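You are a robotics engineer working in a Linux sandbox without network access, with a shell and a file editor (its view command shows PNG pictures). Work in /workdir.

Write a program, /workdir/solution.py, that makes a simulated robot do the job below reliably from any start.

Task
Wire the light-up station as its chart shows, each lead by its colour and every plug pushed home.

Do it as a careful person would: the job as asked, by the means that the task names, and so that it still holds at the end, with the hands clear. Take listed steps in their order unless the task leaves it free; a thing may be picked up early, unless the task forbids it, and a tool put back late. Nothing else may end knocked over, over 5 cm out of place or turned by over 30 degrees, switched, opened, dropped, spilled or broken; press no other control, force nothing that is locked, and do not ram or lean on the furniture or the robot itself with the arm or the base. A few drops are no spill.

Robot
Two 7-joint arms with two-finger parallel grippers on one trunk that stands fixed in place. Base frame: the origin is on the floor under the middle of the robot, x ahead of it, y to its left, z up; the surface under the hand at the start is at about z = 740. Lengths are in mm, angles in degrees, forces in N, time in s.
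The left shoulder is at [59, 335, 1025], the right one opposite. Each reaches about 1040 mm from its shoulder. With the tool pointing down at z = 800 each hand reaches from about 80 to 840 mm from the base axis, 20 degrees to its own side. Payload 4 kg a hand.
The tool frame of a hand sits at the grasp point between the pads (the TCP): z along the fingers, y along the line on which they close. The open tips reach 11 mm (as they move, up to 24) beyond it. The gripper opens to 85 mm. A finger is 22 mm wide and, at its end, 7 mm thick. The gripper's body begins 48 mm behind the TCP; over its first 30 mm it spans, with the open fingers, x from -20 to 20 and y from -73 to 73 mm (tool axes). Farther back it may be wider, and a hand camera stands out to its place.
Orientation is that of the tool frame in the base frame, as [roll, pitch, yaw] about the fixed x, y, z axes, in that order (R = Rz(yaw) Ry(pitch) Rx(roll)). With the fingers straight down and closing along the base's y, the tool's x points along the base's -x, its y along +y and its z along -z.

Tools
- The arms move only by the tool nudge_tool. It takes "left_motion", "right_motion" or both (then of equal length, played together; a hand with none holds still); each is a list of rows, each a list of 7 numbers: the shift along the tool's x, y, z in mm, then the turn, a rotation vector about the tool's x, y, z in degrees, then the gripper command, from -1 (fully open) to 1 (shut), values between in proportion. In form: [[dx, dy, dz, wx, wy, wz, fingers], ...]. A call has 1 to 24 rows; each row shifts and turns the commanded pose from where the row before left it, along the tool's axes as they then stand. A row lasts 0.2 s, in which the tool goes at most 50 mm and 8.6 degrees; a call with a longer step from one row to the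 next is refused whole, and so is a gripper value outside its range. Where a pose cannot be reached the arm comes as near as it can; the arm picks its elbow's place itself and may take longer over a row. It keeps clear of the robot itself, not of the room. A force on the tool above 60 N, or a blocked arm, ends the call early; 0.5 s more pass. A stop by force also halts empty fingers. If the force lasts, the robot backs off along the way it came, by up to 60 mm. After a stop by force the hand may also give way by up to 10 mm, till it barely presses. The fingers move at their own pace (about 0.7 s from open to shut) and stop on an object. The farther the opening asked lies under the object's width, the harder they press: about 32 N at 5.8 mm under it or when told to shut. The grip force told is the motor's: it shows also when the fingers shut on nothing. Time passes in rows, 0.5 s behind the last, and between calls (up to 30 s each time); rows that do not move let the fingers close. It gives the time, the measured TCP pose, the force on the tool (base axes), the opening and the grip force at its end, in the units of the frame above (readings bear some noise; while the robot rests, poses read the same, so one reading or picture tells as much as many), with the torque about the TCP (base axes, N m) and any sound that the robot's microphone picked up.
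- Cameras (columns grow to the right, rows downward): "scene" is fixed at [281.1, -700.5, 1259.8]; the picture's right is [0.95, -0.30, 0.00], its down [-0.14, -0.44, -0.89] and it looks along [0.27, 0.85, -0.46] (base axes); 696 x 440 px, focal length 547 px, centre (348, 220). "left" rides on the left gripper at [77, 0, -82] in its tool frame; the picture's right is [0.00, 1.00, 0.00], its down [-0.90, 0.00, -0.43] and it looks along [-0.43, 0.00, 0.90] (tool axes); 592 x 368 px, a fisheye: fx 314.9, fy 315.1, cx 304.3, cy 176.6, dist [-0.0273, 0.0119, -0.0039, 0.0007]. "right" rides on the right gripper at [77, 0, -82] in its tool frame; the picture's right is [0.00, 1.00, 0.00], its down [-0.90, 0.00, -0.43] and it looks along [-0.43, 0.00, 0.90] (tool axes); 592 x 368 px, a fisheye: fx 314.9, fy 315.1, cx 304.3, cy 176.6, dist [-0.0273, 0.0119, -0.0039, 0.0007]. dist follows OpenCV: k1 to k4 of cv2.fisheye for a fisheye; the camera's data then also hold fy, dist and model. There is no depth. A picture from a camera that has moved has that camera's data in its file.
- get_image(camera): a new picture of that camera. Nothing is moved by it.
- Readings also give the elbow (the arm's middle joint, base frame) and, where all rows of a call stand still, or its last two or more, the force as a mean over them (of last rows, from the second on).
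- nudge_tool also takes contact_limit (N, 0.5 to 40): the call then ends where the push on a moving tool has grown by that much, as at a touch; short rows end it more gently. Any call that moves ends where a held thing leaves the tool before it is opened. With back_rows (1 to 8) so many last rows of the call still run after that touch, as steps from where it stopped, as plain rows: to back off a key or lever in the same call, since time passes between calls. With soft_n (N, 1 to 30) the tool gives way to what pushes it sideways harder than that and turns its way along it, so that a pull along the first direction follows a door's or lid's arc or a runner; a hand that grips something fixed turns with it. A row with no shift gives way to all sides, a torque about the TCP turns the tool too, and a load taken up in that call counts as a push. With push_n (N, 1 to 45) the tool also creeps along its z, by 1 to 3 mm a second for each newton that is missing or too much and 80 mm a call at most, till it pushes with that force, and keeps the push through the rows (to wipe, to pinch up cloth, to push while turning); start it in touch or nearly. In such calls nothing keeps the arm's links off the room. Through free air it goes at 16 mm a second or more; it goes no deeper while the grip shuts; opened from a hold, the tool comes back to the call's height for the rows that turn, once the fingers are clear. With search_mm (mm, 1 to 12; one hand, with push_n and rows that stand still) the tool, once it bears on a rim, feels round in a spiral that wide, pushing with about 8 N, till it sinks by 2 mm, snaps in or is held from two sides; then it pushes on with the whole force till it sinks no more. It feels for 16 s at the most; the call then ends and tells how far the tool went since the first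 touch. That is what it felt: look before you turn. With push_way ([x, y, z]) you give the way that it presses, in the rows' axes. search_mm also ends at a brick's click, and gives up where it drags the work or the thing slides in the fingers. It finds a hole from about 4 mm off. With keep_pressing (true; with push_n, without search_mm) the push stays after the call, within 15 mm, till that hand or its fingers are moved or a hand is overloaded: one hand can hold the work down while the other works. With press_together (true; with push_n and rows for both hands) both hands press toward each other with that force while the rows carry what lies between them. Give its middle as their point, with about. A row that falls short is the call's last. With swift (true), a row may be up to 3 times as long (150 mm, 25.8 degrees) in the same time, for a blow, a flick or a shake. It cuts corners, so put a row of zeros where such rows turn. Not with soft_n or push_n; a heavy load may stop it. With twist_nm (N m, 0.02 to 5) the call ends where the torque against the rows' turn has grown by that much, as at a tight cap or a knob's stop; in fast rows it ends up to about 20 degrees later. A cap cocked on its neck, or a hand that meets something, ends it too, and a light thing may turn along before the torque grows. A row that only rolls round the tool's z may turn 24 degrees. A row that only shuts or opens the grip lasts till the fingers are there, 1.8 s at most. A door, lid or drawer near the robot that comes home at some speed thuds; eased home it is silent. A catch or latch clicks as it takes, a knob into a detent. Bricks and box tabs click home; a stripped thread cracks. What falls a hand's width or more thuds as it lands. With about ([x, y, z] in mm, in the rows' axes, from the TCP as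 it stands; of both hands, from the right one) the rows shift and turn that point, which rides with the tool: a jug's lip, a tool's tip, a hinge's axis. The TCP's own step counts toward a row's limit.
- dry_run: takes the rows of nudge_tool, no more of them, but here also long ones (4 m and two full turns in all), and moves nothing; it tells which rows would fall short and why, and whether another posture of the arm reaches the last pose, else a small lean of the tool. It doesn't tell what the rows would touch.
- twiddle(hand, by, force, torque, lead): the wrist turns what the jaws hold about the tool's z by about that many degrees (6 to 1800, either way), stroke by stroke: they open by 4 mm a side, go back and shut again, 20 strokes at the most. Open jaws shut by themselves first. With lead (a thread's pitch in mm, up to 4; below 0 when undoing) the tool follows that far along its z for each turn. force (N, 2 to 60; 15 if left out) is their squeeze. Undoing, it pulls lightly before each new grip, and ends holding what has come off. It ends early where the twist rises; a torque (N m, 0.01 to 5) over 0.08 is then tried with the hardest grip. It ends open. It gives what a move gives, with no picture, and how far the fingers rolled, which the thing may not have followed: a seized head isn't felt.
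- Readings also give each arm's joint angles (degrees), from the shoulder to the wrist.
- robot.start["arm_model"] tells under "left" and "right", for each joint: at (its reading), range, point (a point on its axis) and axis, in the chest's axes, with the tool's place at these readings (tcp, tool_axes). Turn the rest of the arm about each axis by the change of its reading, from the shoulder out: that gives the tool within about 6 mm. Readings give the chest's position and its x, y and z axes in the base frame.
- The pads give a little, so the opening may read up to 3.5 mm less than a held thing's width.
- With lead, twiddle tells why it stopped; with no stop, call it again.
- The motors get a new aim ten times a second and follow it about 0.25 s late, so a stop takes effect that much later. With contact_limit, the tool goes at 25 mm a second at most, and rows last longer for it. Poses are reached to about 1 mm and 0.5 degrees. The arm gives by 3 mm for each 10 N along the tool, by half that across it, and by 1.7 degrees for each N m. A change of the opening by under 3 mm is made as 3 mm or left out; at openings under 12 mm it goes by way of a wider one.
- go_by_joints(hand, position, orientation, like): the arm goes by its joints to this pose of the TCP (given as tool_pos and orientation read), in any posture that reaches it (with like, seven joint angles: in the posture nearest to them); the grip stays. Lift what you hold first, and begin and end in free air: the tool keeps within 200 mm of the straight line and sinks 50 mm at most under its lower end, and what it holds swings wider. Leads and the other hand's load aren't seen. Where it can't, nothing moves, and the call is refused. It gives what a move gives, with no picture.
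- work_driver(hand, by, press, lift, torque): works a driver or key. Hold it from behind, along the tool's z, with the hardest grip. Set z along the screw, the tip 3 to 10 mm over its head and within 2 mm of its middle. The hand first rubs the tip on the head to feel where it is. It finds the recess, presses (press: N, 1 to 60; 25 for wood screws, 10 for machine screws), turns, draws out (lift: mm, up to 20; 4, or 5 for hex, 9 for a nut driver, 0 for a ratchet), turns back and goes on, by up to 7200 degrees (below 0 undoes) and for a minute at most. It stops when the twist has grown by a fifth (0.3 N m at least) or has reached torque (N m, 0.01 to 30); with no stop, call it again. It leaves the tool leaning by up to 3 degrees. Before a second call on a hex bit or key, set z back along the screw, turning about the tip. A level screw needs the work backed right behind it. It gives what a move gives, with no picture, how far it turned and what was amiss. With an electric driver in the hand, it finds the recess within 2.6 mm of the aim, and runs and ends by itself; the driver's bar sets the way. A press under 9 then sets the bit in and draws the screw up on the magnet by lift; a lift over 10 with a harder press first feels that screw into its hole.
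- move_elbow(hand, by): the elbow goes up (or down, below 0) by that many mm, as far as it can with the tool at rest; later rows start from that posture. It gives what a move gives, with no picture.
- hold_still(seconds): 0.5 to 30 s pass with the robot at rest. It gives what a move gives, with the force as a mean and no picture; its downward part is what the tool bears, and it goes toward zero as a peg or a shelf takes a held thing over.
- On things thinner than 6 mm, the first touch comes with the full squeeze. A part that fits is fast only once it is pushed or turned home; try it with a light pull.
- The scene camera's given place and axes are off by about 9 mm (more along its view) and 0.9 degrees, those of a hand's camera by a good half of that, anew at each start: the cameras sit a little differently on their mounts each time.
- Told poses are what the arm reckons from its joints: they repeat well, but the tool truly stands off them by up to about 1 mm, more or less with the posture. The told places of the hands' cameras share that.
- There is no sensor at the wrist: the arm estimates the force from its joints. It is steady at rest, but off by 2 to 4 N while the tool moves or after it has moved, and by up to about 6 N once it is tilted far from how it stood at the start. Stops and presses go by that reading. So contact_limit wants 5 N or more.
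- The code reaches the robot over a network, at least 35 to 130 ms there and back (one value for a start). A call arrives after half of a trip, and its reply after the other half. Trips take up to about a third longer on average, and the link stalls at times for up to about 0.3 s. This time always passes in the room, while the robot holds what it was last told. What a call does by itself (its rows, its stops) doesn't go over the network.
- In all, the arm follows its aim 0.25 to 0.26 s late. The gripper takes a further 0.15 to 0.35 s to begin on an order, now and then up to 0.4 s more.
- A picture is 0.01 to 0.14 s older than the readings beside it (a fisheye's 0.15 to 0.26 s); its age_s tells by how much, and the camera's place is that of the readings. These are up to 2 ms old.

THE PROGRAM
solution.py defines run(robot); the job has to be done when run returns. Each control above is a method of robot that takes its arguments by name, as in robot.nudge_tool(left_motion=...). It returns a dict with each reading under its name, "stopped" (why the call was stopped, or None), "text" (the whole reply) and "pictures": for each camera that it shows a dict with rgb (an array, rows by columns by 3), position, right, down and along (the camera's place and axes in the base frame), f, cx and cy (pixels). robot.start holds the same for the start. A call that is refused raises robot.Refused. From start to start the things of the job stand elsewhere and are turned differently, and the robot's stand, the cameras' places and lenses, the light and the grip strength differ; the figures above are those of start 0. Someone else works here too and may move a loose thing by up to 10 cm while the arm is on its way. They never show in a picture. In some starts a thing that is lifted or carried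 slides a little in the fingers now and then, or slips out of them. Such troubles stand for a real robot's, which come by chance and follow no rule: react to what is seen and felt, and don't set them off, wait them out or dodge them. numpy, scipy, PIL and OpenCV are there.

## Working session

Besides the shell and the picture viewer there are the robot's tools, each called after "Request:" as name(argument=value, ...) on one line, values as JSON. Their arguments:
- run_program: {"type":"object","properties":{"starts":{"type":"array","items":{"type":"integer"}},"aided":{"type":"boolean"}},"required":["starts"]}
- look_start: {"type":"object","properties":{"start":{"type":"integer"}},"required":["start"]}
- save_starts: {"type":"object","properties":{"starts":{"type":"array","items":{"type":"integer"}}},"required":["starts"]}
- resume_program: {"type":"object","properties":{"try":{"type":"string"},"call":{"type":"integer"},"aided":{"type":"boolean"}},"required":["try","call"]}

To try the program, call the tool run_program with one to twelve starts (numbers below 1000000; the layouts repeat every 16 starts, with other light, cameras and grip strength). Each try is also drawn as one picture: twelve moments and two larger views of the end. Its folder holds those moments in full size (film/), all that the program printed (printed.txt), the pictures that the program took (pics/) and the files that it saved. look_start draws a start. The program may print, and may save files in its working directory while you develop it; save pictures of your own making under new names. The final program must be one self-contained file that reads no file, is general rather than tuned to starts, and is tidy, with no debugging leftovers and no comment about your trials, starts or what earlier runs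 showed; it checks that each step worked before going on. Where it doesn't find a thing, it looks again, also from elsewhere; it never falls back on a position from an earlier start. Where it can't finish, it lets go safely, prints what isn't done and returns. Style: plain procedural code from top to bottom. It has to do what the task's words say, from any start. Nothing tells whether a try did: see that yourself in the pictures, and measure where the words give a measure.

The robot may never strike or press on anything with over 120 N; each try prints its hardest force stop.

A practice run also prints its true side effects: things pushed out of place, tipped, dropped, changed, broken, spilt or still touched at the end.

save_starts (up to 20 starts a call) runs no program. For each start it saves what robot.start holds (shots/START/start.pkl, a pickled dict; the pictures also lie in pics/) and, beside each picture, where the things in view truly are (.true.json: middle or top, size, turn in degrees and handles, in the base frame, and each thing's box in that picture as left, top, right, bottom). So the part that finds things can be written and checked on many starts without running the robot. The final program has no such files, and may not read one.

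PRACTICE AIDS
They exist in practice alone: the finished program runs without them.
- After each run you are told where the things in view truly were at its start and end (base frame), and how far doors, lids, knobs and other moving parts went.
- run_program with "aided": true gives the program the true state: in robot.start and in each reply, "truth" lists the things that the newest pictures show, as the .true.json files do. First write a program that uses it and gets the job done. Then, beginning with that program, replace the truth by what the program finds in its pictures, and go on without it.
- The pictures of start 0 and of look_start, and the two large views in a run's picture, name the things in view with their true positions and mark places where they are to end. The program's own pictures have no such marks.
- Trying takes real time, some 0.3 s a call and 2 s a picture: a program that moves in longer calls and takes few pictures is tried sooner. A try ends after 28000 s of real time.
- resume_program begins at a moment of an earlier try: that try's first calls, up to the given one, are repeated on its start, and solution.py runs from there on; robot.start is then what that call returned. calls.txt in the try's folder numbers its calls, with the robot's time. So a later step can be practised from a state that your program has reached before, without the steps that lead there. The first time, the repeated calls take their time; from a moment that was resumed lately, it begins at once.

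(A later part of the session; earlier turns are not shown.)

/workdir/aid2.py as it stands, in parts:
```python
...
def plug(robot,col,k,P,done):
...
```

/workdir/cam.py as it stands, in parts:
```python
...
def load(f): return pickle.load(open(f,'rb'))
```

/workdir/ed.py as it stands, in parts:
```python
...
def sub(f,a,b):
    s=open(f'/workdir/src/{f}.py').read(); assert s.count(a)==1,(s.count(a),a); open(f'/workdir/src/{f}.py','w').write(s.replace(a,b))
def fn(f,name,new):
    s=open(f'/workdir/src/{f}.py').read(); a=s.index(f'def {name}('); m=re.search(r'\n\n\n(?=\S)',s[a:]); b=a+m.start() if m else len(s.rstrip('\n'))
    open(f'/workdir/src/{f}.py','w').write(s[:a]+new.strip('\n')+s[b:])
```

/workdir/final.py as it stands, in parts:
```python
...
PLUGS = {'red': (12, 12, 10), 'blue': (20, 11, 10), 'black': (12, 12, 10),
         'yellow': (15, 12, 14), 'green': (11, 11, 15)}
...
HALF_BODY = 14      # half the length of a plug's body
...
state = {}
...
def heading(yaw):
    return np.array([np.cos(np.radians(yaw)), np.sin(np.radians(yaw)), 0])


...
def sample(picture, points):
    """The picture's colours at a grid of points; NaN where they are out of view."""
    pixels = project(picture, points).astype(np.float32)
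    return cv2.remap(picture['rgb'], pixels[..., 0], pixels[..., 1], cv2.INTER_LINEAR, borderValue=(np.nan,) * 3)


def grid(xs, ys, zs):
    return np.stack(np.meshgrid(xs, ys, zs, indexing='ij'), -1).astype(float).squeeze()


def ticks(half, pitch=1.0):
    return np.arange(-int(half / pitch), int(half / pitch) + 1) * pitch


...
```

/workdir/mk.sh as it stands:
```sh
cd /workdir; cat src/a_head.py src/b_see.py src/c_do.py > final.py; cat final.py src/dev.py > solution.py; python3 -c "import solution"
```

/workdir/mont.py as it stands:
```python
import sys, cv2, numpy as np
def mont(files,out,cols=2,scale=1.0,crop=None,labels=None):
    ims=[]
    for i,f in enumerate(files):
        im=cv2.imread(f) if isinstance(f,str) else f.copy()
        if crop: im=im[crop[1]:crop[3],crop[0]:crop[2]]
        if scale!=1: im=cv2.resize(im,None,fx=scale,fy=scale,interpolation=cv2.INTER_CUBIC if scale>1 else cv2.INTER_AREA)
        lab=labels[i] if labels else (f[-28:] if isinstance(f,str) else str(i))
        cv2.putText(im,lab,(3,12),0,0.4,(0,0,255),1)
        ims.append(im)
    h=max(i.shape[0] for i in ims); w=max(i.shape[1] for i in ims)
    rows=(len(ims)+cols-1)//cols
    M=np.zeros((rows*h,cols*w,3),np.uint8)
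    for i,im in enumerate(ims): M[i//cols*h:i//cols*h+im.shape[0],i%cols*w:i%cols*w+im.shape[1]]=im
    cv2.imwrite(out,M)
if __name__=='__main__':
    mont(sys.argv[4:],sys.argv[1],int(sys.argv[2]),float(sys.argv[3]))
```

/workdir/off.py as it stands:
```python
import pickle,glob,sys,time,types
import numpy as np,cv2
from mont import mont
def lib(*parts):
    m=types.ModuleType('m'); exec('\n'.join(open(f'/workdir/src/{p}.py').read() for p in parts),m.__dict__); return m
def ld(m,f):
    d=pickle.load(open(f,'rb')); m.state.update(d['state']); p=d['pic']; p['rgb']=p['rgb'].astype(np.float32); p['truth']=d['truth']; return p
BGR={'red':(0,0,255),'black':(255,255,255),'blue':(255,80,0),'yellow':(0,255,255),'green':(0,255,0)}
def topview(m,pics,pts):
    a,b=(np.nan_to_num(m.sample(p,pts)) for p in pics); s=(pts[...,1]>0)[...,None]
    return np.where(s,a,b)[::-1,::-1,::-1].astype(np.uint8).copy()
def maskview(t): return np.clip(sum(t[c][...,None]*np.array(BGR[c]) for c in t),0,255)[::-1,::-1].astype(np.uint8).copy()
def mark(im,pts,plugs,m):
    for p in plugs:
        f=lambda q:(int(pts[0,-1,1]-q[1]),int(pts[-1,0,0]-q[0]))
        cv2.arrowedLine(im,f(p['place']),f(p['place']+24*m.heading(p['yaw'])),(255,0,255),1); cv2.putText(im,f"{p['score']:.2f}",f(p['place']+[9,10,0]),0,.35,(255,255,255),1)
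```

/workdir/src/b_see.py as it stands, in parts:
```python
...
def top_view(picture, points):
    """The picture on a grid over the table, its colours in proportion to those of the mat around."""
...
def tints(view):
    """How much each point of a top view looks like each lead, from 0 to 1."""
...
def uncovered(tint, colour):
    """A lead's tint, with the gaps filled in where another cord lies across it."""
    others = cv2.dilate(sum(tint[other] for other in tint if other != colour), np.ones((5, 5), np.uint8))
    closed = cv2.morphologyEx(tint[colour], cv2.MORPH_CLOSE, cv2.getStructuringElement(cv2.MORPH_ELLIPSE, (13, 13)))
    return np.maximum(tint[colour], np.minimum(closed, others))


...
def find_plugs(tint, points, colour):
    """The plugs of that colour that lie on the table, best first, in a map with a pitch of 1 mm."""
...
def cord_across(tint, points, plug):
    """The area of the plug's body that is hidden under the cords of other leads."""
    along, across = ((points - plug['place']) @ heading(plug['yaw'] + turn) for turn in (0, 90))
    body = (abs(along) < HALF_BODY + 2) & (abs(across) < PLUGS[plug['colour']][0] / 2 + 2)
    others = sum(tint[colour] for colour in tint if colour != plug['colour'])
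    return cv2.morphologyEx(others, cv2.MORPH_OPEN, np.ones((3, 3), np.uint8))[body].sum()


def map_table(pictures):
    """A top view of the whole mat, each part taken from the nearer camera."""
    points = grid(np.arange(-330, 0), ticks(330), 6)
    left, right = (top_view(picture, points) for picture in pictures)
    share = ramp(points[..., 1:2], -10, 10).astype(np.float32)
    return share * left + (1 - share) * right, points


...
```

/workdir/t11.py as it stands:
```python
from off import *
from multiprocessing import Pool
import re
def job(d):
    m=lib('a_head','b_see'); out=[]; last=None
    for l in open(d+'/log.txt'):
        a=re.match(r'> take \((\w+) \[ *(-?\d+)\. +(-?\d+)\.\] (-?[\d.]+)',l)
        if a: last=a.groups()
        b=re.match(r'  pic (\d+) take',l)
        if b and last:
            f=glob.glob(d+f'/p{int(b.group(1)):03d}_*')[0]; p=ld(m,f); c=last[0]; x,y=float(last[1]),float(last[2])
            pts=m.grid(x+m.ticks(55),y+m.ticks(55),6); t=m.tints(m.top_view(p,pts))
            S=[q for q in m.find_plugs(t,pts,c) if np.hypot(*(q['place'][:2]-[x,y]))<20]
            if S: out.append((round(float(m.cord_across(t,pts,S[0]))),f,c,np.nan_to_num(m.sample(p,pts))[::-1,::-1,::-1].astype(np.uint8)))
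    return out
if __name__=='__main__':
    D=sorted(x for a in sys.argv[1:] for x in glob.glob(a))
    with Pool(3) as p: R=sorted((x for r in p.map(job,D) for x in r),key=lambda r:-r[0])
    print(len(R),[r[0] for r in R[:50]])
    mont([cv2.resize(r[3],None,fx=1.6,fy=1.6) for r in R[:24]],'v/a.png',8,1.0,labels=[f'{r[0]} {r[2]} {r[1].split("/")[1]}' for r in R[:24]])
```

```bash
cd /workdir && cat src/c_do.py
```

```text
def survey(robot, x, y, z):
    """Looks down on the mat with both hands; returns the loose plugs and how their leads cross."""
    rise(robot, *SIDES)
    for hand in SIDES:
        state[hand]['gap'] = 85
    move(robot, {hand: ([x, y * side, z], [0, 0, 0]) for hand, side in SIDES.items()})
    view, points = map_table([shoot(robot, hand) for hand in SIDES])
    park(robot, *SIDES)
    tint, plugs = tints(view), []
    for colour in CHART:
        seen, loose = find_plugs(tint, points, colour), len(open_sockets(colour))
        plugs += seen[:loose]
        if any(plug['score'] > 0.75 for plug in seen[loose:]):
            state['doubted'] |= set(CHART[colour]) & set(state['home'])
    state['map'] = tint, points
    return plugs, find_crossings(view, tint, points, plugs)


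# ---------------------------------------------------------------- planning

def open_sockets(colour):
    return [name for name in CHART[colour] if name not in state['home']]


def loop_clearance(colour, place):
    """How far a plug lying there keeps out of the room that the plugged-in lead's loop takes."""
    a, b = (SOCKETS[name][0] for name in CHART[colour])
    radius = abs(a - b) / 2 + 4
    tip = -37 - (CORD - 0.57 * abs(a - b)) / 2
    x, y = place[..., 0], place[..., 1]
    room = 12 + 6 * ramp(x, -185, -160) + 14 * ramp(x, -120, -85)
    return np.hypot(np.minimum(0, x - tip - radius), y - (a + b) / 2) - radius - room


def finger_clearance(plug, place, plugs):
    """How far the fingers keep off the plugs of other leads when they take the plug from there."""
    clearance = np.full(place.shape[:-1], 99.0)
    for other in plugs:
        if other['colour'] != plug['colour']:
            apart = other['place'] - place
            beside = (PLUGS[plug['colour']][0] + PLUGS[other['colour']][0]) / 2 + 12
            clearance = np.minimum(clearance, np.maximum(abs(apart @ heading(plug['yaw'])) - 38,
                                                         abs(apart @ heading(plug['yaw'] + 90)) - beside))
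    return clearance


def choose_order(colours, plugs, crossings):
    """Half-done leads first, upper leads before lower ones, and as little shifting out of the loops' way as can be."""
    done = [colour for colour in CHART if not open_sockets(colour)]
    slides = ticks(90, 10)

    def effort(colour, earlier):
        places = np.array([plug['place'] for plug in plugs if plug['colour'] == colour])[:, None] + grid(0, slides, 0)
        covered = abs(places[..., 1]) > 268
        for loop in done + list(earlier):
            covered |= loop_clearance(loop, places) < 0
        to_front = (covered * (50 + 3 * np.maximum(0, places[..., 0] + 210))).sum(0)
        cost = (to_front + abs(slides) + 30 * (slides != 0)).min()
        for other in earlier:
            cost += 2000 * (len(open_sockets(colour)) < len(open_sockets(other))) + 500 * ((colour, other) in crossings)
            cost += 5 * (list(PLUGS).index(colour) < list(PLUGS).index(other))
        return cost

    return min(itertools.permutations(colours),
               key=lambda order: sum(effort(colour, order[:i]) for i, colour in enumerate(order)))


def tilt_needed(plug):
    """How far the hand must tilt away from the boxes to get at the plug."""
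    along, across, _ = abs(heading(plug['yaw']))
    return float(np.clip((52 * across + 12 * along + 2 + plug['place'][0]) / (1.55 * across + 0.01), 0, 30))


def stretch(hand, position, attitude):
    """From the shoulder to the wrist, with the hand at that pose."""
    shoulder = to_station(state[hand]['station'], np.array([59, 335 * SIDES[hand], 1025]), np.eye(3))[0]
    return np.linalg.norm(position - 309.5 * axes(attitude)[:, 2] - shoulder)


def seated(hold, offset=(0, 0, 0), rocking=(0, 0, 0)):
    """The hand's pose with its plug home, shifted by the offset and rocked about the socket's mouth."""
    attitude = hold['square'] + rocking
    return socket_place(hold['socket']) + offset - axes(attitude) @ hold['shoulder'], attitude


def plan_hold(plug, hands, socket=None):
    """The easiest grip on the plug from which the arm also reaches the socket.

    A hold has the hand's pose for gripping, its attitude square to the socket, and the
    place of the plug's shoulder in the hand's axes.  A keyed plug stays as level as it lay.
    """
    options = []
    for hand, flip, lean in itertools.product(hands, (0, 1), (0, 10, 20, 30)):
        turned = 180 * flip * SIDES[hand]
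        tilt = -tilt_needed(plug) * np.sign(heading(plug['yaw'] + turned)[1])
        attitude = np.array([plug['yaw'] + turned, -lean if flip else lean, tilt])
        if not -20 <= attitude[0] * SIDES[hand] <= 275 or (lean > 20 and not flip):
            continue
        tip = plug['place'] - 3 * heading(plug['yaw'])
        tip[2] = 4.5 + 11 * np.sin(np.radians(lean))
        position = tip - FINGERTIP * axes(attitude)[:, 2]
        shoulder = axes(attitude).T @ (plug['place'] + HALF_BODY * heading(plug['yaw']) - position) * [1, 0, 1]
        square = np.array([turned, attitude[1], np.clip(tilt, -6, 6) if plug['colour'] in KEYED else 0])
        hold = {'hand': hand, 'colour': plug['colour'], 'socket': socket,
                'position': position, 'attitude': attitude, 'square': square, 'shoulder': shoulder}
        length = stretch(hand, position, attitude)
        if socket:
            length = max(length, stretch(hand, *seated(hold)) + 8)
        options.append((lean + 15 * flip + 5 * max(0, length - 715) + 0.01 * length, hold))
    return min(options, key=lambda option: option[0])[1] if options else None


def trouble(plug, place, plugs, order, margin):
    """By how many mm the plug, lying there, is too near to other plugs or to the loops made before its turn."""
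    loops = [colour for colour in CHART if not open_sockets(colour)] + list(order[:order.index(plug['colour'])])
    clearances = [loop_clearance(colour, place) for colour in loops] + [finger_clearance(plug, place, plugs)]
    return sum(np.clip(margin - clearance, 0, 40) for clearance in clearances)


def clear_spot(plug, plugs, order):
    """The best place to put the plug, minding where that drags its other end; and what is gained by it."""
    tint, points = state['map']
    cords = sum(tint[colour] for colour in CHART if colour != plug['colour'])
    places = points[::5, ::5] * [1, 1, 0] + UP * plug['place'][2]
    way = np.linalg.norm((places - plug['place']) * [1.5, 1, 0], axis=-1)
    cost = way + way ** 2 / 100
    passed = np.cumsum(cv2.blur(cords, (45, 1)), 0)[::5, ::5]
    cost += 50 * abs(passed - passed[np.argmin(abs(places[:, 0, 0] - plug['place'][0]))])
    cost += 1e4 * ((places[..., 0] > -50) | (places[..., 0] < -268) | (abs(places[..., 1]) > 265))
    for name in state['home']:
        beside = (places[..., 1] - SOCKETS[name][0]) * np.sign(plug['place'][1] - SOCKETS[name][0])
        cost += 1e4 * ((beside < 30) & (places[..., 0] > -110))
        if name in CHART[plug['colour']]:
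            cost += 1e4 * (np.linalg.norm(places - socket_place(name), axis=-1) > CORD - 10)
    ends = [(plug, places)]
    for other in plugs:
        if other is not plug and other['colour'] == plug['colour']:
            apart = other['place'] - places
            distance = np.linalg.norm(apart, axis=-1) + 1e-9
            ends.append((other, places + apart * np.minimum(1, SPAN / distance)[..., None]))
            cost += 3 * np.maximum(0, SPAN - 20 - distance)
    for end, place in ends:
        cost += 20 * (trouble(end, place, plugs, order, 6) - trouble(end, end['place'], plugs, order, 6))
        cells = np.clip((place - points[0, 0])[..., :2].astype(int), 0, np.array(cords.shape) - 1)
        cost += 400 * cv2.blur(cords, (45, 17))[cells[..., 0], cells[..., 1]]
    return places[np.unravel_index(cost.argmin(), cost.shape)], -cost.min()


def choose_shift(plugs, order):
    """The plug and place that best ease a loose lead that lies badly, or None."""
    badly = {plug['colour'] for plug in plugs
             if len(open_sockets(plug['colour'])) == 2 and trouble(plug, plug['place'], plugs, order, 0) > 0}
    options = [(plug, *clear_spot(plug, plugs, order)) for plug in plugs
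               if plug['colour'] in badly and finger_clearance(plug, plug['place'], plugs) >= 0]
    options = [option for option in options if option[2] > 0]
    return max(options, key=lambda option: option[2])[:2] if options else None


# ---------------------------------------------------------------- handling plugs

def holding(hold):
    return abs(state['reply'][hold['hand'] + '_opening'] - PLUGS[hold['colour']][0]) < 1.6


def let_go(robot, hold):
    state[hold['hand']]['hold'] = None
    grip(robot, hold['hand'], PLUGS[hold['colour']][0] + 9)
    park(robot, hold['hand'])


def draw_back(robot, hold, forward):
    """Pinches the cord behind a plug that the fingers can't get at, and gently draws the plug back into the open."""
    hand, attitude = hold['hand'], hold['attitude']
    behind = hold['position'] - 36 * forward - 3 * UP
    grip(robot, hand, 26)
    rise(robot, hand)
    move(robot, {hand: (behind + 100 * UP, attitude)})
    move(robot, {hand: (behind, attitude)}, step=5, contact_limit=9)
    if pose(hand)[0][2] - behind[2] < 8:
        grip(robot, hand, 0)
        move(robot, {hand: (behind - 45 * forward + 10 * UP, attitude)}, step=2, contact_limit=8)


def take(robot, plug, hands, socket=None):
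    """Looks at the plug from close by and grips it; returns the hold, or None."""
    hold, colour = plan_hold(plug, hands, socket), plug['colour']
    if not hold:
        return None
    hand = hold['hand']
    state[hand]['gap'] = 50
    move(robot, {hand: (hold['position'] - 110 * axes(hold['attitude'])[:, 2], hold['attitude'])})
    points = grid(plug['place'][0] + ticks(55), plug['place'][1] + ticks(55), 6)
    seen = find_plugs(tints(top_view(shoot(robot, hand), points)), points, colour)
    seen = [near for near in seen
            if np.linalg.norm(near['place'] - plug['place']) < 20 and abs(near['yaw'] - plug['yaw']) < 30]
    if not seen:
        park(robot, hand)
        return None
    hold = plan_hold(seen[0], [hand], socket) or hold
    state[hand]['gap'] = PLUGS[colour][0] + 8
    move(robot, {hand: (hold['position'] + 50 * UP, hold['attitude'])})
    move(robot, {hand: (hold['position'], hold['attitude'])}, step=4, contact_limit=9)
    if pose(hand)[0][2] - hold['position'][2] < 4:
        grip(robot, hand, 0)
        if holding(hold):
            state[hand]['hold'] = hold
            return hold
    draw_back(robot, hold, heading(seen[0]['yaw']))
    let_go(robot, hold)
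    return None


def rake(robot, plug):
    """Hooks the shut fingers behind the cord of a plug that lies by the boxes and draws it forward."""
    hand = 'left' if plug['place'][1] > 0 else 'right'
    attitude = np.array([90, 0, -27]) * SIDES[hand]
    tip = plug['place'] - 30 * heading(plug['yaw'])
    tip[0], tip[2] = min(tip[0] + 17, -10), 4.5
    position = tip - FINGERTIP * axes(attitude)[:, 2]
    state[hand]['gap'] = 0
    move(robot, {hand: (position + [-15, 0, 110], attitude)})
    move(robot, {hand: (position + 50 * UP, attitude)})
    move(robot, {hand: (position, attitude)}, step=4, contact_limit=7)
    position = pose(hand)[0] + [-40 - tip[0], 0, 0]
    move(robot, {hand: (position, attitude)}, step=4, contact_limit=10)
    move(robot, {hand: (position + [5, 0, 0], attitude)})
    park(robot, hand)


def carry(robot, goals, step=25):
    """Moves the holds that still have their plugs to their goals."""
    for _ in range(4):
        ways = {hold['hand']: (position, attitude) for hold, position, attitude in goals if holding(hold)}
        if not ways or move(robot, ways, step):
            break


def lay_down(robot, hold):
    """Lowers the plug onto the mat where the hand is, if it is still held, and frees the hand."""
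    position, attitude = state[hold['hand']]['aim']
    position = np.array([*position[:2], hold['position'][2]])
    carry(robot, [(hold, position + 18 * UP, attitude)])
    if holding(hold):
        move(robot, {hold['hand']: (position + 0.5 * UP, attitude)}, step=3, contact_limit=8)
    let_go(robot, hold)


def put_back(robot, hold, plugs):
    """Lays the plug on a clear part of the mat if it is still held, and frees the hand."""
    (x, y, z), attitude = state[hold['hand']]['aim']
    carry(robot, [(hold, [min(x, -45), y, z], attitude)])
    position = np.array([min(x, -90), y, max(z, 80)])
    carry(robot, [(hold, position, attitude)])
    colour = hold['colour']
    plug = {'colour': colour, 'place': position * [1, 1, 0], 'yaw': attitude[0]}
    spot = clear_spot(plug, [other for other in plugs if other['colour'] != colour], [colour])[0]
    carry(robot, [(hold, [*spot[:2], 80], attitude)])
    lay_down(robot, hold)


def shift(robot, plug, spot):
    """Lifts a plug a little and lays it down at the spot, or where it meets something on the way."""
    hold = take(robot, plug, SIDES)
    if not hold:
        return
    lifted = hold['position'] + 18 * UP
    carry(robot, [(hold, lifted, hold['attitude'])])
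    if holding(hold):
        move(robot, {hold['hand']: (lifted + spot - plug['place'], hold['attitude'])}, step=5, contact_limit=12)
    lay_down(robot, hold)


def ease_off(robot, hold):
    """Leaves only a little push on the plug, so that the hand does not draw it back before letting go."""
    move(robot, {hold['hand']: (pose(hold['hand'])[0] + [2, 0, 0], hold['square'])})


def probe(robot, hold, y, z):
    """Touches the box with the plug's tip at that offset from the socket; returns how far the tip went in."""
    hand, tip = hold['hand'], PLUGS[hold['colour']][2]
    back = seated(hold, [-tip - 5, y, z])[0]
    position = state[hand]['aim'][0]
    if position[0] > back[0]:
        move(robot, {hand: ([back[0], *position[1:]], hold['square'])})
    move(robot, {hand: (back, hold['square'])})
    state['heard'] = ''
    move(robot, {hand: seated(hold, [10, y, z])}, step=2.5, contact_limit=18)
    return pose(hand)[0][0] - seated(hold, [-tip, 0, 0])[0][0]


def press(robot, hold, y, z):
    """Presses the plug harder and harder, rocking it and giving way to side loads; returns whether it snapped in."""
    hand = hold['hand']
    for beyond, rocking in itertools.product((14, 24), ROCKING):
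        move(robot, {hand: seated(hold, [beyond, y, z], rocking)}, step=2.5, contact_limit=35)
        if 'snap' in state['heard'] or not holding(hold):
            break
        y, z = (y, z) + 0.2 * force(hand)[1:]
    ease_off(robot, hold)
    return 'snap' in state['heard']


def plug_in(robot, hold):
    """Feels for the socket round the place where it should be and pushes the plug home; returns whether it snapped."""
    carry(robot, [(hold, *seated(hold, [-75, 0, 35]))])
    carry(robot, [(hold, *seated(hold, [-PLUGS[hold['colour']][2] - 14, 0, 0]))])
    depths, presses = {}, 0
    for offset in PROBES:
        if not holding(hold) or presses == 2:
            return False
        depths[offset] = probe(robot, hold, *offset)
        if depths[offset] > 3 or 'snap' in state['heard']:
            presses += 1
            if press(robot, hold, *offset):
                return True
    deepest = max(depths, key=depths.get)
    probe(robot, hold, *deepest)
    return press(robot, hold, *deepest)


def connect(robot, hold, plugs):
    """Plugs the held plug in and notes how it sits, or else lays it down again."""
    if plug_in(robot, hold):
        hold['shoulder'] = axes(hold['square']).T @ (socket_place(hold['socket']) - pose(hold['hand'])[0])
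        state['home'][hold['socket']] = hold
        let_go(robot, hold)
    else:
        put_back(robot, hold, plugs)


def take_ends(robot, colour, plugs):
    """Grips both ends of a lead that lies stretched out, else one; returns the holds, that for the jig last."""
    sockets = sorted(open_sockets(colour), key=lambda name: -SOCKETS[name][0])
    ends = sorted((plug for plug in plugs if plug['colour'] == colour), key=lambda plug: -plug['place'][1])
    if len(ends) == 2 and ends[0]['place'][1] - ends[1]['place'][1] > 280:
        jobs = list(zip(ends, (['left'], ['right']), sockets))
    else:
        jobs = [(ends[0], SIDES, sockets[0 if ends[0]['place'][1] > 0 else -1])]
    holds = []
    for job in jobs:
        hold = take(robot, *job)
        if not hold:
            for other in holds:
                let_go(robot, other)
            return []
        holds.append(hold)
    return sorted(holds, key=lambda hold: hold['socket'].startswith('jig'))


def wire(robot, colour, plugs):
    """Takes the lead's loose ends, draws it out from under the loops and plugs it in."""
    holds = take_ends(robot, colour, plugs)
    if not holds:
        return
    carry(robot, [(hold, hold['position'] + [-5, 0, 45], hold['attitude']) for hold in holds])
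    if sum(map(holding, holds)) == 2 and state['home'] and max(hold['position'][0] for hold in holds) > -215:
        carry(robot, [(hold, [-250, *hold['position'][1:]] + 55 * UP, hold['attitude']) for hold in holds])
    if not all(map(holding, holds)):
        for hold in sorted(holds, key=holding):
            put_back(robot, hold, plugs)
        return
    y, side = SOCKETS[holds[0]['socket']][0], SIDES[holds[0]['hand']]
    goals = [(holds[0], [-130, y, 120], holds[0]['square'] + [20 * side, 0, 0])]
    goals += [(hold, [-190, y - 270 * side, 120], hold['square'] - [60 * side, 0, 0]) for hold in holds[1:]]
    carry(robot, goals)
    for hold in holds:
        connect(robot, hold, plugs)


def recheck(robot, socket, plugs):
    """Tries a plug that may have come loose with a light pull; if it follows or is gone, its socket is open again."""
    hold = state['home'].pop(socket)
    hand = hold['hand']
    state[hand]['gap'] = PLUGS[hold['colour']][0] + 9
    move(robot, {hand: seated(hold, [-3, 0, 80])})
    move(robot, {hand: seated(hold, [-3, 0, 0])}, step=5, contact_limit=9)
    grip(robot, hand, 0)
    state['heard'] = ''
    if not holding(hold):
        let_go(robot, hold)
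    elif move(robot, {hand: seated(hold, [-25, 0, 0])}, step=1.5, contact_limit=10) or 'pop' in state['heard']:
        move(robot, {hand: seated(hold, [-25, 0, 0])}, step=5)
        connect(robot, hold, plugs)
    else:
        move(robot, {hand: seated(hold, [8, 0, 0])}, step=2.5, contact_limit=30)
        ease_off(robot, hold)
        state['home'][socket] = hold
        let_go(robot, hold)


# ---------------------------------------------------------------- the job

def wire_all(robot):
    """Looks, and then rechecks, clears or wires one thing, till nothing is left to do or to try."""
    tries, shifts, rechecks = dict.fromkeys(CHART, 0), 0, 0
    while True:
        for viewpoint in SURVEY_VIEWS:
            plugs, crossings = survey(robot, *viewpoint)
            if len(plugs) + len(state['home']) == 2 * len(CHART):
                break
        if state['doubted'] and rechecks < 3:
            rechecks += 1
            for socket in sorted(state['doubted'] & set(state['home'])):
                recheck(robot, socket, plugs)
            state['doubted'] = set()
            continue
        plugs = [plug for plug in plugs if tries[plug['colour']] < 7]
        if not plugs:
            return
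        order = choose_order([colour for colour in CHART if any(plug['colour'] == colour for plug in plugs)],
                             plugs, crossings)
        cramped = [plug for plug in plugs
                   if tilt_needed(plug) > (6 if plug['colour'] in KEYED or tries[plug['colour']] else 16)]
        easing = choose_shift(plugs, order)
        if cramped and shifts < 15:
            shifts += 1
            rake(robot, cramped[0])
        elif easing and shifts < 15:
            shifts += 1
            shift(robot, *easing)
        else:
            tries[order[0]] += 1
            wire(robot, order[0], plugs)


def give_up(robot):
    """Lays down the plugs that the hands hold, opens the fingers and takes the hands away."""
    for hand in SIDES:
        state[hand]['aim'] = pose(hand)
        if state[hand]['hold']:
            put_back(robot, state[hand]['hold'], [])
        else:
            grip(robot, hand, min(85, state['reply'][hand + '_opening'] + 9))
    park(robot, *SIDES)


def run(robot):
    state.update({'reply': robot.start, 'heard': '', 'home': {}, 'doubted': set()})
    for hand in SIDES:
        state[hand] = {'gap': 85, 'hold': None, 'mount': told_mount(hand, robot.start['pictures'][hand])}
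        assume_station(hand, WORKSPACE)
    try:
        park(robot, *SIDES)
        if find_station(robot):
            wire_all(robot)
        else:
            print('The sockets were not found.')
    except robot.Refused as refusal:
        print('The robot refused a move:', refusal)
        give_up(robot)
    missing = [f'{colour} to {name}' for colour in CHART for name in open_sockets(colour)]
    print('Not plugged in: ' + ', '.join(missing) if missing else 'All five leads are plugged in.')
```

```bash
cd /workdir && python3 - <<'E'
from ed import *
sub('src/b_see.py',"(abs(across) < PLUGS[plug['colour']][0] / 2 + 2)","(abs(across) < PLUGS[plug['colour']][0] / 2 - 1)")
E
time python3 t11.py 'runs/01[67]*' 'runs/02[36789]*' 'runs/03[05]*'; cat src/dev.py; cat src/x_res.py; cat pv.py; cat mk.sh
```

```text
614 [107, 107, 106, 106, 74, 60, 51, 46, 33, 30, 27, 24, 22, 20, 19, 18, 17, 16, 15, 12, 12, 12, 11, 11, 9, 9, 9, 8, 5, 4, 4, 4, 4, 3, 3, 3, 3, 3, 2, 2, 1, 1, 1, 1, 0, 0, 0, 0, 0, 0]


# ======== development hooks
import pickle, copy, sys
np.set_printoptions(precision=1, suppress=True, linewidth=160)
DEV = {'n': 0}
_run, _shoot = run, shoot
def LOG(*a):
    with open('log.txt', 'a') as f: print(*a, file=f)
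class Spy:
    def __init__(self, r): self._r = r
    def __getattr__(self, k):
        f = getattr(self._r, k)
        if k == 'go_by_joints': LOG('! joints', *[state['reply'][h + '_joint angles'] for h in SIDES])
        if k not in ('nudge_tool', 'get_image'): return f
        def g(**kw):
            r = f(**kw)
            if k == 'get_image': DEV['truth'] = r.get('truth')
            else:
                fr = sys._getframe(); names = []
                while fr and len(names) < 6: names.append(fr.f_code.co_name); fr = fr.f_back
                who = [n for n in names[1:] if n not in ('send', 'move', 'grip')][0]
                ex = [l[:150] for l in r['text'].splitlines() if l.startswith('heard') or 'reach' in l or 'short' in l or 'clear' in l]
                state['reply'] = r
                LOG(f"  {r['time_s']:.0f} {who}", *[f"{h[0]} {pose(h)[0]} {(pose(h)[1]+180)%360-180} F{np.array(r[h+'_wrist_force'])} o{r[h+'_opening']} J{np.round(r[h+'_joint angles']).astype(int).tolist()}" for h in SIDES if h + '_motion' in kw], (r['stopped'] or '')[:70], *ex)
            return r
        return g
def shoot(robot, hand):
    p = _shoot(robot, hand); DEV['n'] += 1
    who = sys._getframe(1).f_code.co_name
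    if who.startswith('<'): who = sys._getframe(2).f_code.co_name
    q = dict(p); q['rgb'] = p['rgb'].astype(np.uint8)
    pickle.dump(dict(pic=q, truth=DEV.get('truth'), state={k: v for k, v in state.items() if k not in ('reply', 'map')}), open(f"p{DEV['n']:03d}_{who}_{hand}.pkl", 'wb'))
    LOG(f"  pic {DEV['n']} {who} {hand}")
    return p
def run(robot):
    _run(Spy(robot))
def _fmt(v):
    if isinstance(v, dict) and 'hand' in v: return f"<{v['hand'][0]} {v['colour']} {v['socket']} {v['attitude']}>"
    if isinstance(v, dict) and 'place' in v: return f"({v['colour']} {v['place'][:2]} {v.get('yaw')} {v.get('score', 0):.2f})"
    if isinstance(v, (list, tuple)): return '[' + ' '.join(map(_fmt, v)) + ']'
    if isinstance(v, dict): return '*'
    return str(v)
def _trace(name, nargs):
    f = globals()[name]
    def g(*a, **k):
        LOG('>', name, *[_fmt(x) for x in a if not isinstance(x, Spy)][:nargs])
        r = f(*a, **k)
        LOG('<', name, _fmt(r))
        if name == 'calibrate': LOG('= station', a[1], state[a[1]]['station'], state[a[1]]['mount error'])
        return r
    globals()[name] = g
for _n, _k in dict(calibrate=1, survey=3, choose_order=0, take=1, shift=2, rake=1, recheck=1, put_back=1, wire=1, plug_in=1, draw_back=1, probe=0, press=0).items(): _trace(_n, _k)


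import glob
def run(robot):
    robot = Spy(robot)
    d = pickle.load(open(glob.glob(RES)[0], 'rb')); state.update(d['state']); state['reply'] = robot._r.start
    for hand in SIDES:
        state[hand]['aim'] = (None, np.array([45. * SIDES[hand], 0, 0])); state[hand]['aim'] = pose(hand)
    wire_all(robot)
    print([n for c in CHART for n in open_sockets(c)])
"""top views from the pics of a clean run: pv.py RUN wallx wally  a,b a,b ..."""
import sys,json,numpy as np,cv2
from mont import mont
d='runs/'+sys.argv[1]+'/pics/'; X,Y=float(sys.argv[2]),float(sys.argv[3])
P=np.stack(np.meshgrid(np.arange(-300,30),np.arange(-320,321),[6],indexing='ij'),-1).squeeze().astype(float)
def top(n):
    c=json.load(open(d+n+'.json')); im=cv2.imread(d+n+'.png')
    x,y,z=np.moveaxis((P+[X,Y,740]-c['position'])@np.column_stack([c['right'],c['down'],c['along']]),-1,0)
    r=np.hypot(x,y)+1e-9; a=np.arctan2(r,z); s=a*np.polyval([*c['dist'][::-1],1],a*a)/r
    return cv2.remap(im,(c['cx']+c['f']*s*x).astype('f4'),(c['cy']+c['fy']*s*y).astype('f4'),cv2.INTER_LINEAR)
V=[];L=[]
for a in sys.argv[4:]:
    l,r=a.split(','); V.append(np.where(P[...,1:2]>0,top(l+'_left'),top(r+'_right'))[::-1,::-1].copy()); L.append(a)
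cols=3 if len(V)>4 else 2
mont(V,'v/a.png',cols,{3:.8,2:1.0}[cols],labels=L)
cd /workdir; cat src/a_head.py src/b_see.py src/c_do.py > final.py; cat final.py src/dev.py > solution.py; python3 -c "import solution"Traceback (most recent call last):
  File "<stdin>", line 2, in <module>
  File "/workdir/ed.py", line 3, in sub
    s=open(f'/workdir/src/{f}.py').read(); assert s.count(a)==1,(s.count(a),a); open(f'/workdir/src/{f}.py','w').write(s.replace(a,b))
      ~~~~^^^^^^^^^^^^^^^^^^^^^^^^
FileNotFoundError: [Errno 2] No such file or directory: '/workdir/src/src/b_see.py.py'

real	0m11.044s
user	0m21.479s
sys	0m0.325s
```

```bash
cd /workdir && cat ed.py && python3 - <<'E'
from ed import *
sub('b_see',"(abs(across) < PLUGS[plug['colour']][0] / 2 + 2)","(abs(across) < PLUGS[plug['colour']][0] / 2 - 1)")
E
time python3 t11.py 'runs/01[67]*' 'runs/02[36789]*' 'runs/03[05]*'
```

```text
import re
def sub(f,a,b):
    s=open(f'/workdir/src/{f}.py').read(); assert s.count(a)==1,(s.count(a),a); open(f'/workdir/src/{f}.py','w').write(s.replace(a,b))
def fn(f,name,new):
    s=open(f'/workdir/src/{f}.py').read(); a=s.index(f'def {name}('); m=re.search(r'\n\n\n(?=\S)',s[a:]); b=a+m.start() if m else len(s.rstrip('\n'))
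    open(f'/workdir/src/{f}.py','w').write(s[:a]+new.strip('\n')+s[b:])
614 [72, 72, 71, 71, 14, 9, 7, 6, 4, 3, 3, 2, 2, 2, 1, 1, 1, 1, 1, 1, 1, 0, 0, 0, 0, 0, 0, 0, 0, 0, 0, 0, 0, 0, 0, 0, 0, 0, 0, 0, 0, 0, 0, 0, 0, 0, 0, 0, 0, 0]
real	0m11.076s
user	0m21.631s
sys	0m0.286s
```

View /workdir/v/a.png

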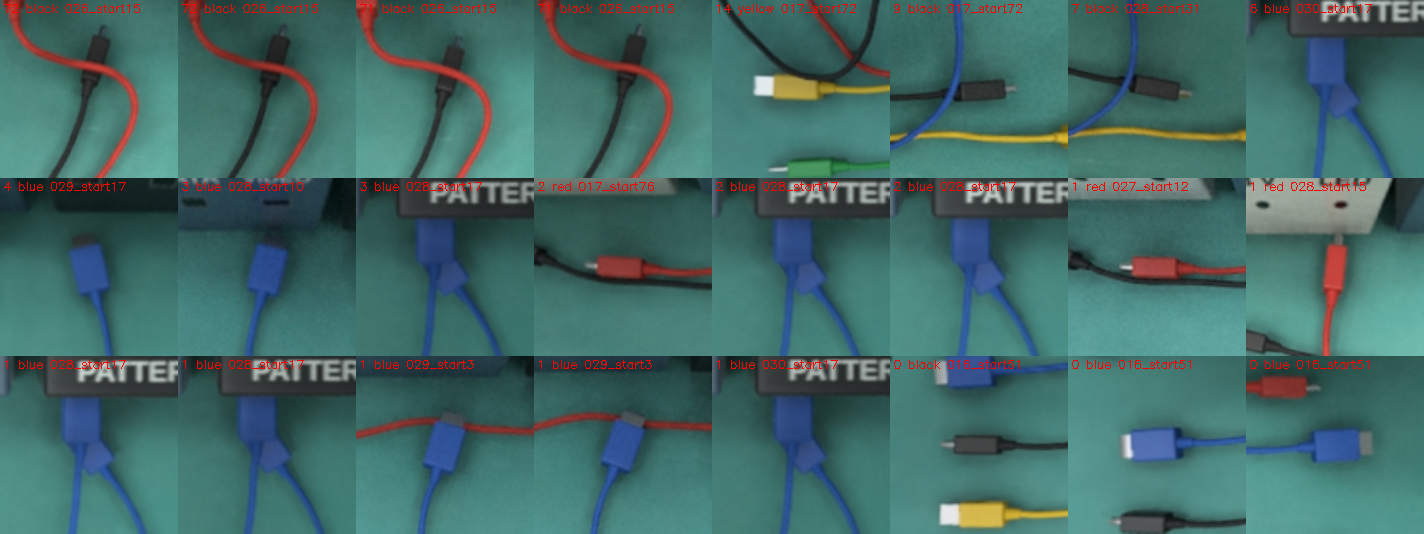

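```bash
cd /workdir && ls runs/034_start160012/pics | grep png | sed -n '1,200p' | tr '\n' ' '; echo; sed -n '225,300p' runs/034_start160012/calls.txt | cut -c1-150; cat off.py; grep '= station' runs/035_start160012/log.txt; ls runs/035_start160012/*survey*
```

```text
000_left.png 000_right.png 000_scene.png 005_left.png 008_left.png 012_left.png 015_left.png 019_left.png 022_left.png 026_left.png 029_left.png 036_right.png 039_right.png 043_right.png 046_right.png 050_right.png 053_right.png 057_right.png 060_right.png 067_left.png 069_right.png 083_left.png 085_right.png 099_left.png 101_right.png 115_left.png 117_right.png 122_left.png 138_left.png 140_right.png 144_left.png 152_right.png 182_left.png 184_right.png 188_left.png 195_right.png 225_left.png 227_right.png 232_left.png 238_right.png 260_left.png 262_right.png 266_left.png 280_left.png 282_right.png 286_left.png 293_right.png 366_left.png 368_right.png 372_left.png 375_right.png 379_left.png 381_right.png 426_left.png 428_right.png 432_left.png 434_right.png 438_left.png 440_right.png 445_left.png 455_left.png 457_right.png 462_right.png 476_left.png 479_right.png 483_right.png 504_left.png 506_right.png 510_left.png 526_left.png 528_right.png 532_left.png 549_left.png 551_right.png 556_left.png 562_right.png 590_left.png 592_right.png 596_left.png 602_right.png 630_left.png 632_right.png 
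225 326.7 s get_image
226 328.7 s nudge_tool
227 330.7 s nudge_tool
228 331.7 s hold_still
229 331.8 s get_image
230 333.3 s nudge_tool
231 336.5 s nudge_tool
232 337.8 s nudge_tool
233 338.6 s nudge_tool
234 340.4 s nudge_tool
235 341.1 s nudge_tool
236 342.9 s nudge_tool
237 344.1 s nudge_tool
238 345.2 s nudge_tool
239 346.9 s nudge_tool
240 348.9 s nudge_tool
241 349.9 s hold_still
242 350.0 s get_image
243 351.0 s hold_still
244 351.1 s get_image
245 353.1 s nudge_tool
246 355.6 s nudge_tool
247 356.7 s hold_still
248 356.7 s get_image
249 359.0 s nudge_tool
250 362.2 s nudge_tool
251 363.3 s nudge_tool
252 365.5 s nudge_tool
253 366.6 s hold_still
254 366.6 s get_image
255 367.8 s nudge_tool
256 370.9 s nudge_tool
257 372.3 s nudge_tool
258 373.2 s nudge_tool
259 374.8 s nudge_tool
260 377.8 s nudge_tool
261 379.0 s nudge_tool
262 380.2 s nudge_tool
263 381.0 s nudge_tool
264 384.1 s nudge_tool
265 385.9 s nudge_tool
266 386.6 s nudge_tool
267 388.2 s nudge_tool
268 389.9 s nudge_tool
269 393.1 s nudge_tool
270 395.6 s nudge_tool
271 396.8 s nudge_tool
272 397.6 s nudge_tool
273 399.8 s nudge_tool
274 400.6 s nudge_tool
275 401.3 s nudge_tool
276 403.3 s nudge_tool
277 404.1 s nudge_tool
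278 404.8 s nudge_tool
279 406.7 s nudge_tool
280 407.5 s nudge_tool
281 408.3 s nudge_tool
282 410.4 s nudge_tool
283 411.3 s nudge_tool
284 412.0 s nudge_tool
285 414.0 s nudge_tool
286 414.8 s nudge_tool
287 415.6 s nudge_tool
288 417.5 s nudge_tool
289 418.2 s nudge_tool
290 419.0 s nudge_tool
291 420.9 s nudge_tool
292 421.7 s nudge_tool
293 422.5 s nudge_tool
294 424.3 s nudge_tool
295 425.1 s nudge_tool
296 425.8 s nudge_tool
297 427.8 s nudge_tool
298 428.6 s nudge_tool
299 429.4 s nudge_tool
300 431.3 s nudge_tool
import pickle,glob,sys,time,types
import numpy as np,cv2
from mont import mont
def lib(*parts):
    m=types.ModuleType('m'); exec('\n'.join(open(f'/workdir/src/{p}.py').read() for p in parts),m.__dict__); return m
def ld(m,f):
    d=pickle.load(open(f,'rb')); m.state.update(d['state']); p=d['pic']; p['rgb']=p['rgb'].astype(np.float32); p['truth']=d['truth']; return p
BGR={'red':(0,0,255),'black':(255,255,255),'blue':(255,80,0),'yellow':(0,255,255),'green':(0,255,0)}
def topview(m,pics,pts):
    a,b=(np.nan_to_num(m.sample(p,pts)) for p in pics); s=(pts[...,1]>0)[...,None]
    return np.where(s,a,b)[::-1,::-1,::-1].astype(np.uint8).copy()
def maskview(t): return np.clip(sum(t[c][...,None]*np.array(BGR[c]) for c in t),0,255)[::-1,::-1].astype(np.uint8).copy()
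def mark(im,pts,plugs,m):
    for p in plugs:
        f=lambda q:(int(pts[0,-1,1]-q[1]),int(pts[-1,0,0]-q[0]))
        cv2.arrowedLine(im,f(p['place']),f(p['place']+24*m.heading(p['yaw'])),(255,0,255),1); cv2.putText(im,f"{p['score']:.2f}",f(p['place']+[9,10,0]),0,.35,(255,255,255),1)
= station left [660.1   0.2 740.    0. ] [ 1.7  2.6 -0.1 -0.6  0.5  0.4]
= station right [660.    0.8 740.2   0.1] [-5.7  4.  -4.2 -0.2  0.3  0.1]
runs/035_start160012/p017_survey_left.pkl
runs/035_start160012/p018_survey_right.pkl
runs/035_start160012/p019_survey_left.pkl
runs/035_start160012/p020_survey_right.pkl
runs/035_start160012/p021_survey_left.pkl
runs/035_start160012/p022_survey_right.pkl
runs/035_start160012/p023_survey_left.pkl
runs/035_start160012/p024_survey_right.pkl
runs/035_start160012/p026_survey_left.pkl
runs/035_start160012/p027_survey_right.pkl
runs/035_start160012/p030_survey_left.pkl
runs/035_start160012/p031_survey_right.pkl
runs/035_start160012/p034_survey_left.pkl
runs/035_start160012/p035_survey_right.pkl
runs/035_start160012/p038_survey_left.pkl
runs/035_start160012/p039_survey_right.pkl
runs/035_start160012/p042_survey_left.pkl
runs/035_start160012/p043_survey_right.pkl
runs/035_start160012/p046_survey_left.pkl
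runs/035_start160012/p047_survey_right.pkl
```

```bash
cd /workdir && cat > t12.py <<'E'
from off import *
import json
from scipy.spatial.transform import Rotation
m=lib('a_head','b_see')
d=pickle.load(open('runs/035_start160012/p038_survey_left.pkl','rb')); m.state.update(d['state']); print(list(m.state['home']))
for k in ('034','038','042'): print(k,list(pickle.load(open(f'runs/035_start160012/p{k}_survey_left.pkl','rb'))['state']['home']))
def pic(n,hand):
    c=json.load(open(f'runs/034_start160012/pics/{n}_{hand}.json')); p=dict(c); p['rgb']=cv2.imread(f'runs/034_start160012/pics/{n}_{hand}.png')[...,::-1].astype(np.float32).copy()
    place,view=m.state[hand]['mount']; V=np.column_stack([c['right'],c['down'],c['along']]); T=V@view.T
    p['hand']=hand; p['tool']=(np.array(c['position'])-T@place,T); return p
ims=[]
for l,r,close in (('260','262',[('266','left')]),('280','282',[('286','left'),('293','right')])):
    view,pts=m.map_table([pic(l,'left'),pic(r,'right')]); t=m.tints(view); S=m.find_plugs(t,pts,'blue')
    print([(s['place'],s['yaw'],s['score'],m.cord_across(t,pts,s)) for s in S])
    for n,h in close:
        for s in S[:2]:
            P=m.grid(s['place'][0]+m.ticks(55),s['place'][1]+m.ticks(55),6); p=pic(n,h); tt=m.tints(m.top_view(p,P))
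            Q=[q for q in m.find_plugs(tt,P,'blue') if np.linalg.norm(q['place']-s['place'])<20]
            print(n,[(q['place'],q['yaw'],q['score'],m.cord_across(tt,P,q)) for q in Q])
            ims.append(cv2.resize(np.nan_to_num(m.sample(p,P))[::-1,::-1,::-1].astype(np.uint8),None,fx=2.5,fy=2.5))
mont(ims,'v/a.png',3,1.0)
E
python3 t12.py
```

```text
['supply LED', 'jig LAMP', 'supply 3V', 'jig LOGIC', 'generator VIDEO', 'jig VIDEO']
034 ['supply LED', 'jig LAMP', 'supply 3V', 'jig LOGIC']
038 ['supply LED', 'jig LAMP', 'supply 3V', 'jig LOGIC', 'generator VIDEO', 'jig VIDEO']
042 ['supply LED', 'jig LAMP', 'supply 3V', 'jig LOGIC', 'generator VIDEO', 'jig VIDEO', 'generator DATA', 'jig DATA']
[(array([-251. , -157. ,    5.5]), -84.0, 0.9668855667114258, np.float32(0.0)), (array([-141. ,  220. ,    5.5]), 76.0, 0.9409870505332947, np.float32(1.4040688))]
266 []
266 [(array([-142. ,  219. ,    5.5]), 76.0, 0.9682070016860962, np.float32(11.211709))]
[(array([-246. , -139. ,    5.5]), -104.0, 0.9682286381721497, np.float32(0.0)), (array([-139. ,  249. ,    5.5]), 76.0, 0.9257352352142334, np.float32(0.05660554))]
286 []
286 [(array([-139. ,  248. ,    5.5]), 76.0, 0.9435628652572632, np.float32(10.821046))]
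293 [(array([-244. , -141. ,    5.5]), -104.0, 0.9709160327911377, np.float32(0.0))]
293 []
```

View /workdir/v/a.png

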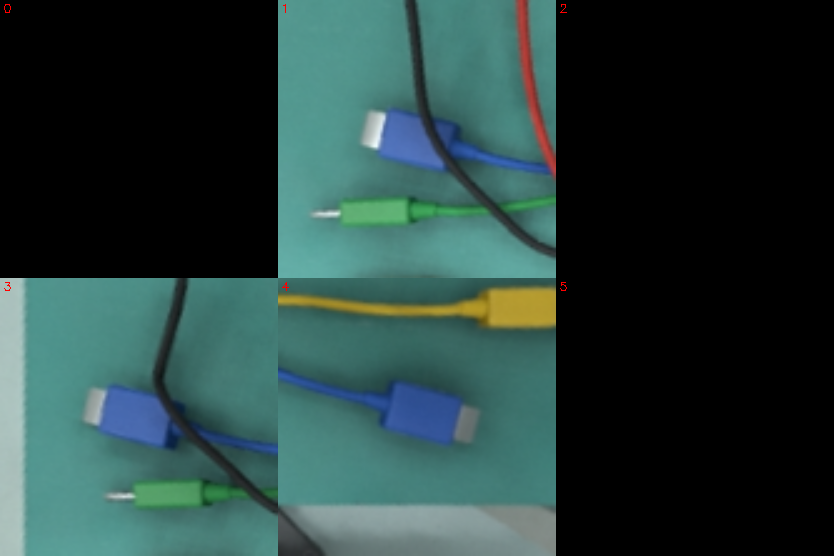

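```bash
cd /workdir && python3 - <<'E'
from ed import *
fn('b_see','cord_across','''
def cord_across(tint, points, plug):
    """The area of the plug's body that is hidden under the cords of other leads."""
    along, across = ((points - plug['place']) @ heading(plug['yaw'] + turn) for turn in (0, 90))
    body = (abs(along) < HALF_BODY) & (abs(across) < PLUGS[plug['colour']][0] / 2 - 2)
    return (uncovered(tint, plug['colour']) - tint[plug['colour']])[body].sum()
''')
E
python3 t12.py; python3 t11.py 'runs/01[67]*' 'runs/02[36789]*' 'runs/03[05]*'
```

```text
['supply LED', 'jig LAMP', 'supply 3V', 'jig LOGIC', 'generator VIDEO', 'jig VIDEO']
034 ['supply LED', 'jig LAMP', 'supply 3V', 'jig LOGIC']
038 ['supply LED', 'jig LAMP', 'supply 3V', 'jig LOGIC', 'generator VIDEO', 'jig VIDEO']
042 ['supply LED', 'jig LAMP', 'supply 3V', 'jig LOGIC', 'generator VIDEO', 'jig VIDEO', 'generator DATA', 'jig DATA']
[(array([-251. , -157. ,    5.5]), -84.0, 0.9668855667114258, np.float32(0.0)), (array([-141. ,  220. ,    5.5]), 76.0, 0.9409870505332947, np.float32(0.72454995))]
266 []
266 [(array([-142. ,  219. ,    5.5]), 76.0, 0.9682070016860962, np.float32(48.608555))]
[(array([-246. , -139. ,    5.5]), -104.0, 0.9682286381721497, np.float32(0.0)), (array([-139. ,  249. ,    5.5]), 76.0, 0.9257352352142334, np.float32(0.0))]
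286 []
286 [(array([-139. ,  248. ,    5.5]), 76.0, 0.9435628652572632, np.float32(22.51172))]
293 [(array([-244. , -141. ,    5.5]), -104.0, 0.9709160327911377, np.float32(0.0))]
293 []
614 [67, 66, 66, 66, 3, 1, 0, 0, 0, 0, 0, 0, 0, 0, 0, 0, 0, 0, 0, 0, 0, 0, 0, 0, 0, 0, 0, 0, 0, 0, 0, 0, 0, 0, 0, 0, 0, 0, 0, 0, 0, 0, 0, 0, 0, 0, 0, 0, 0, 0]
```

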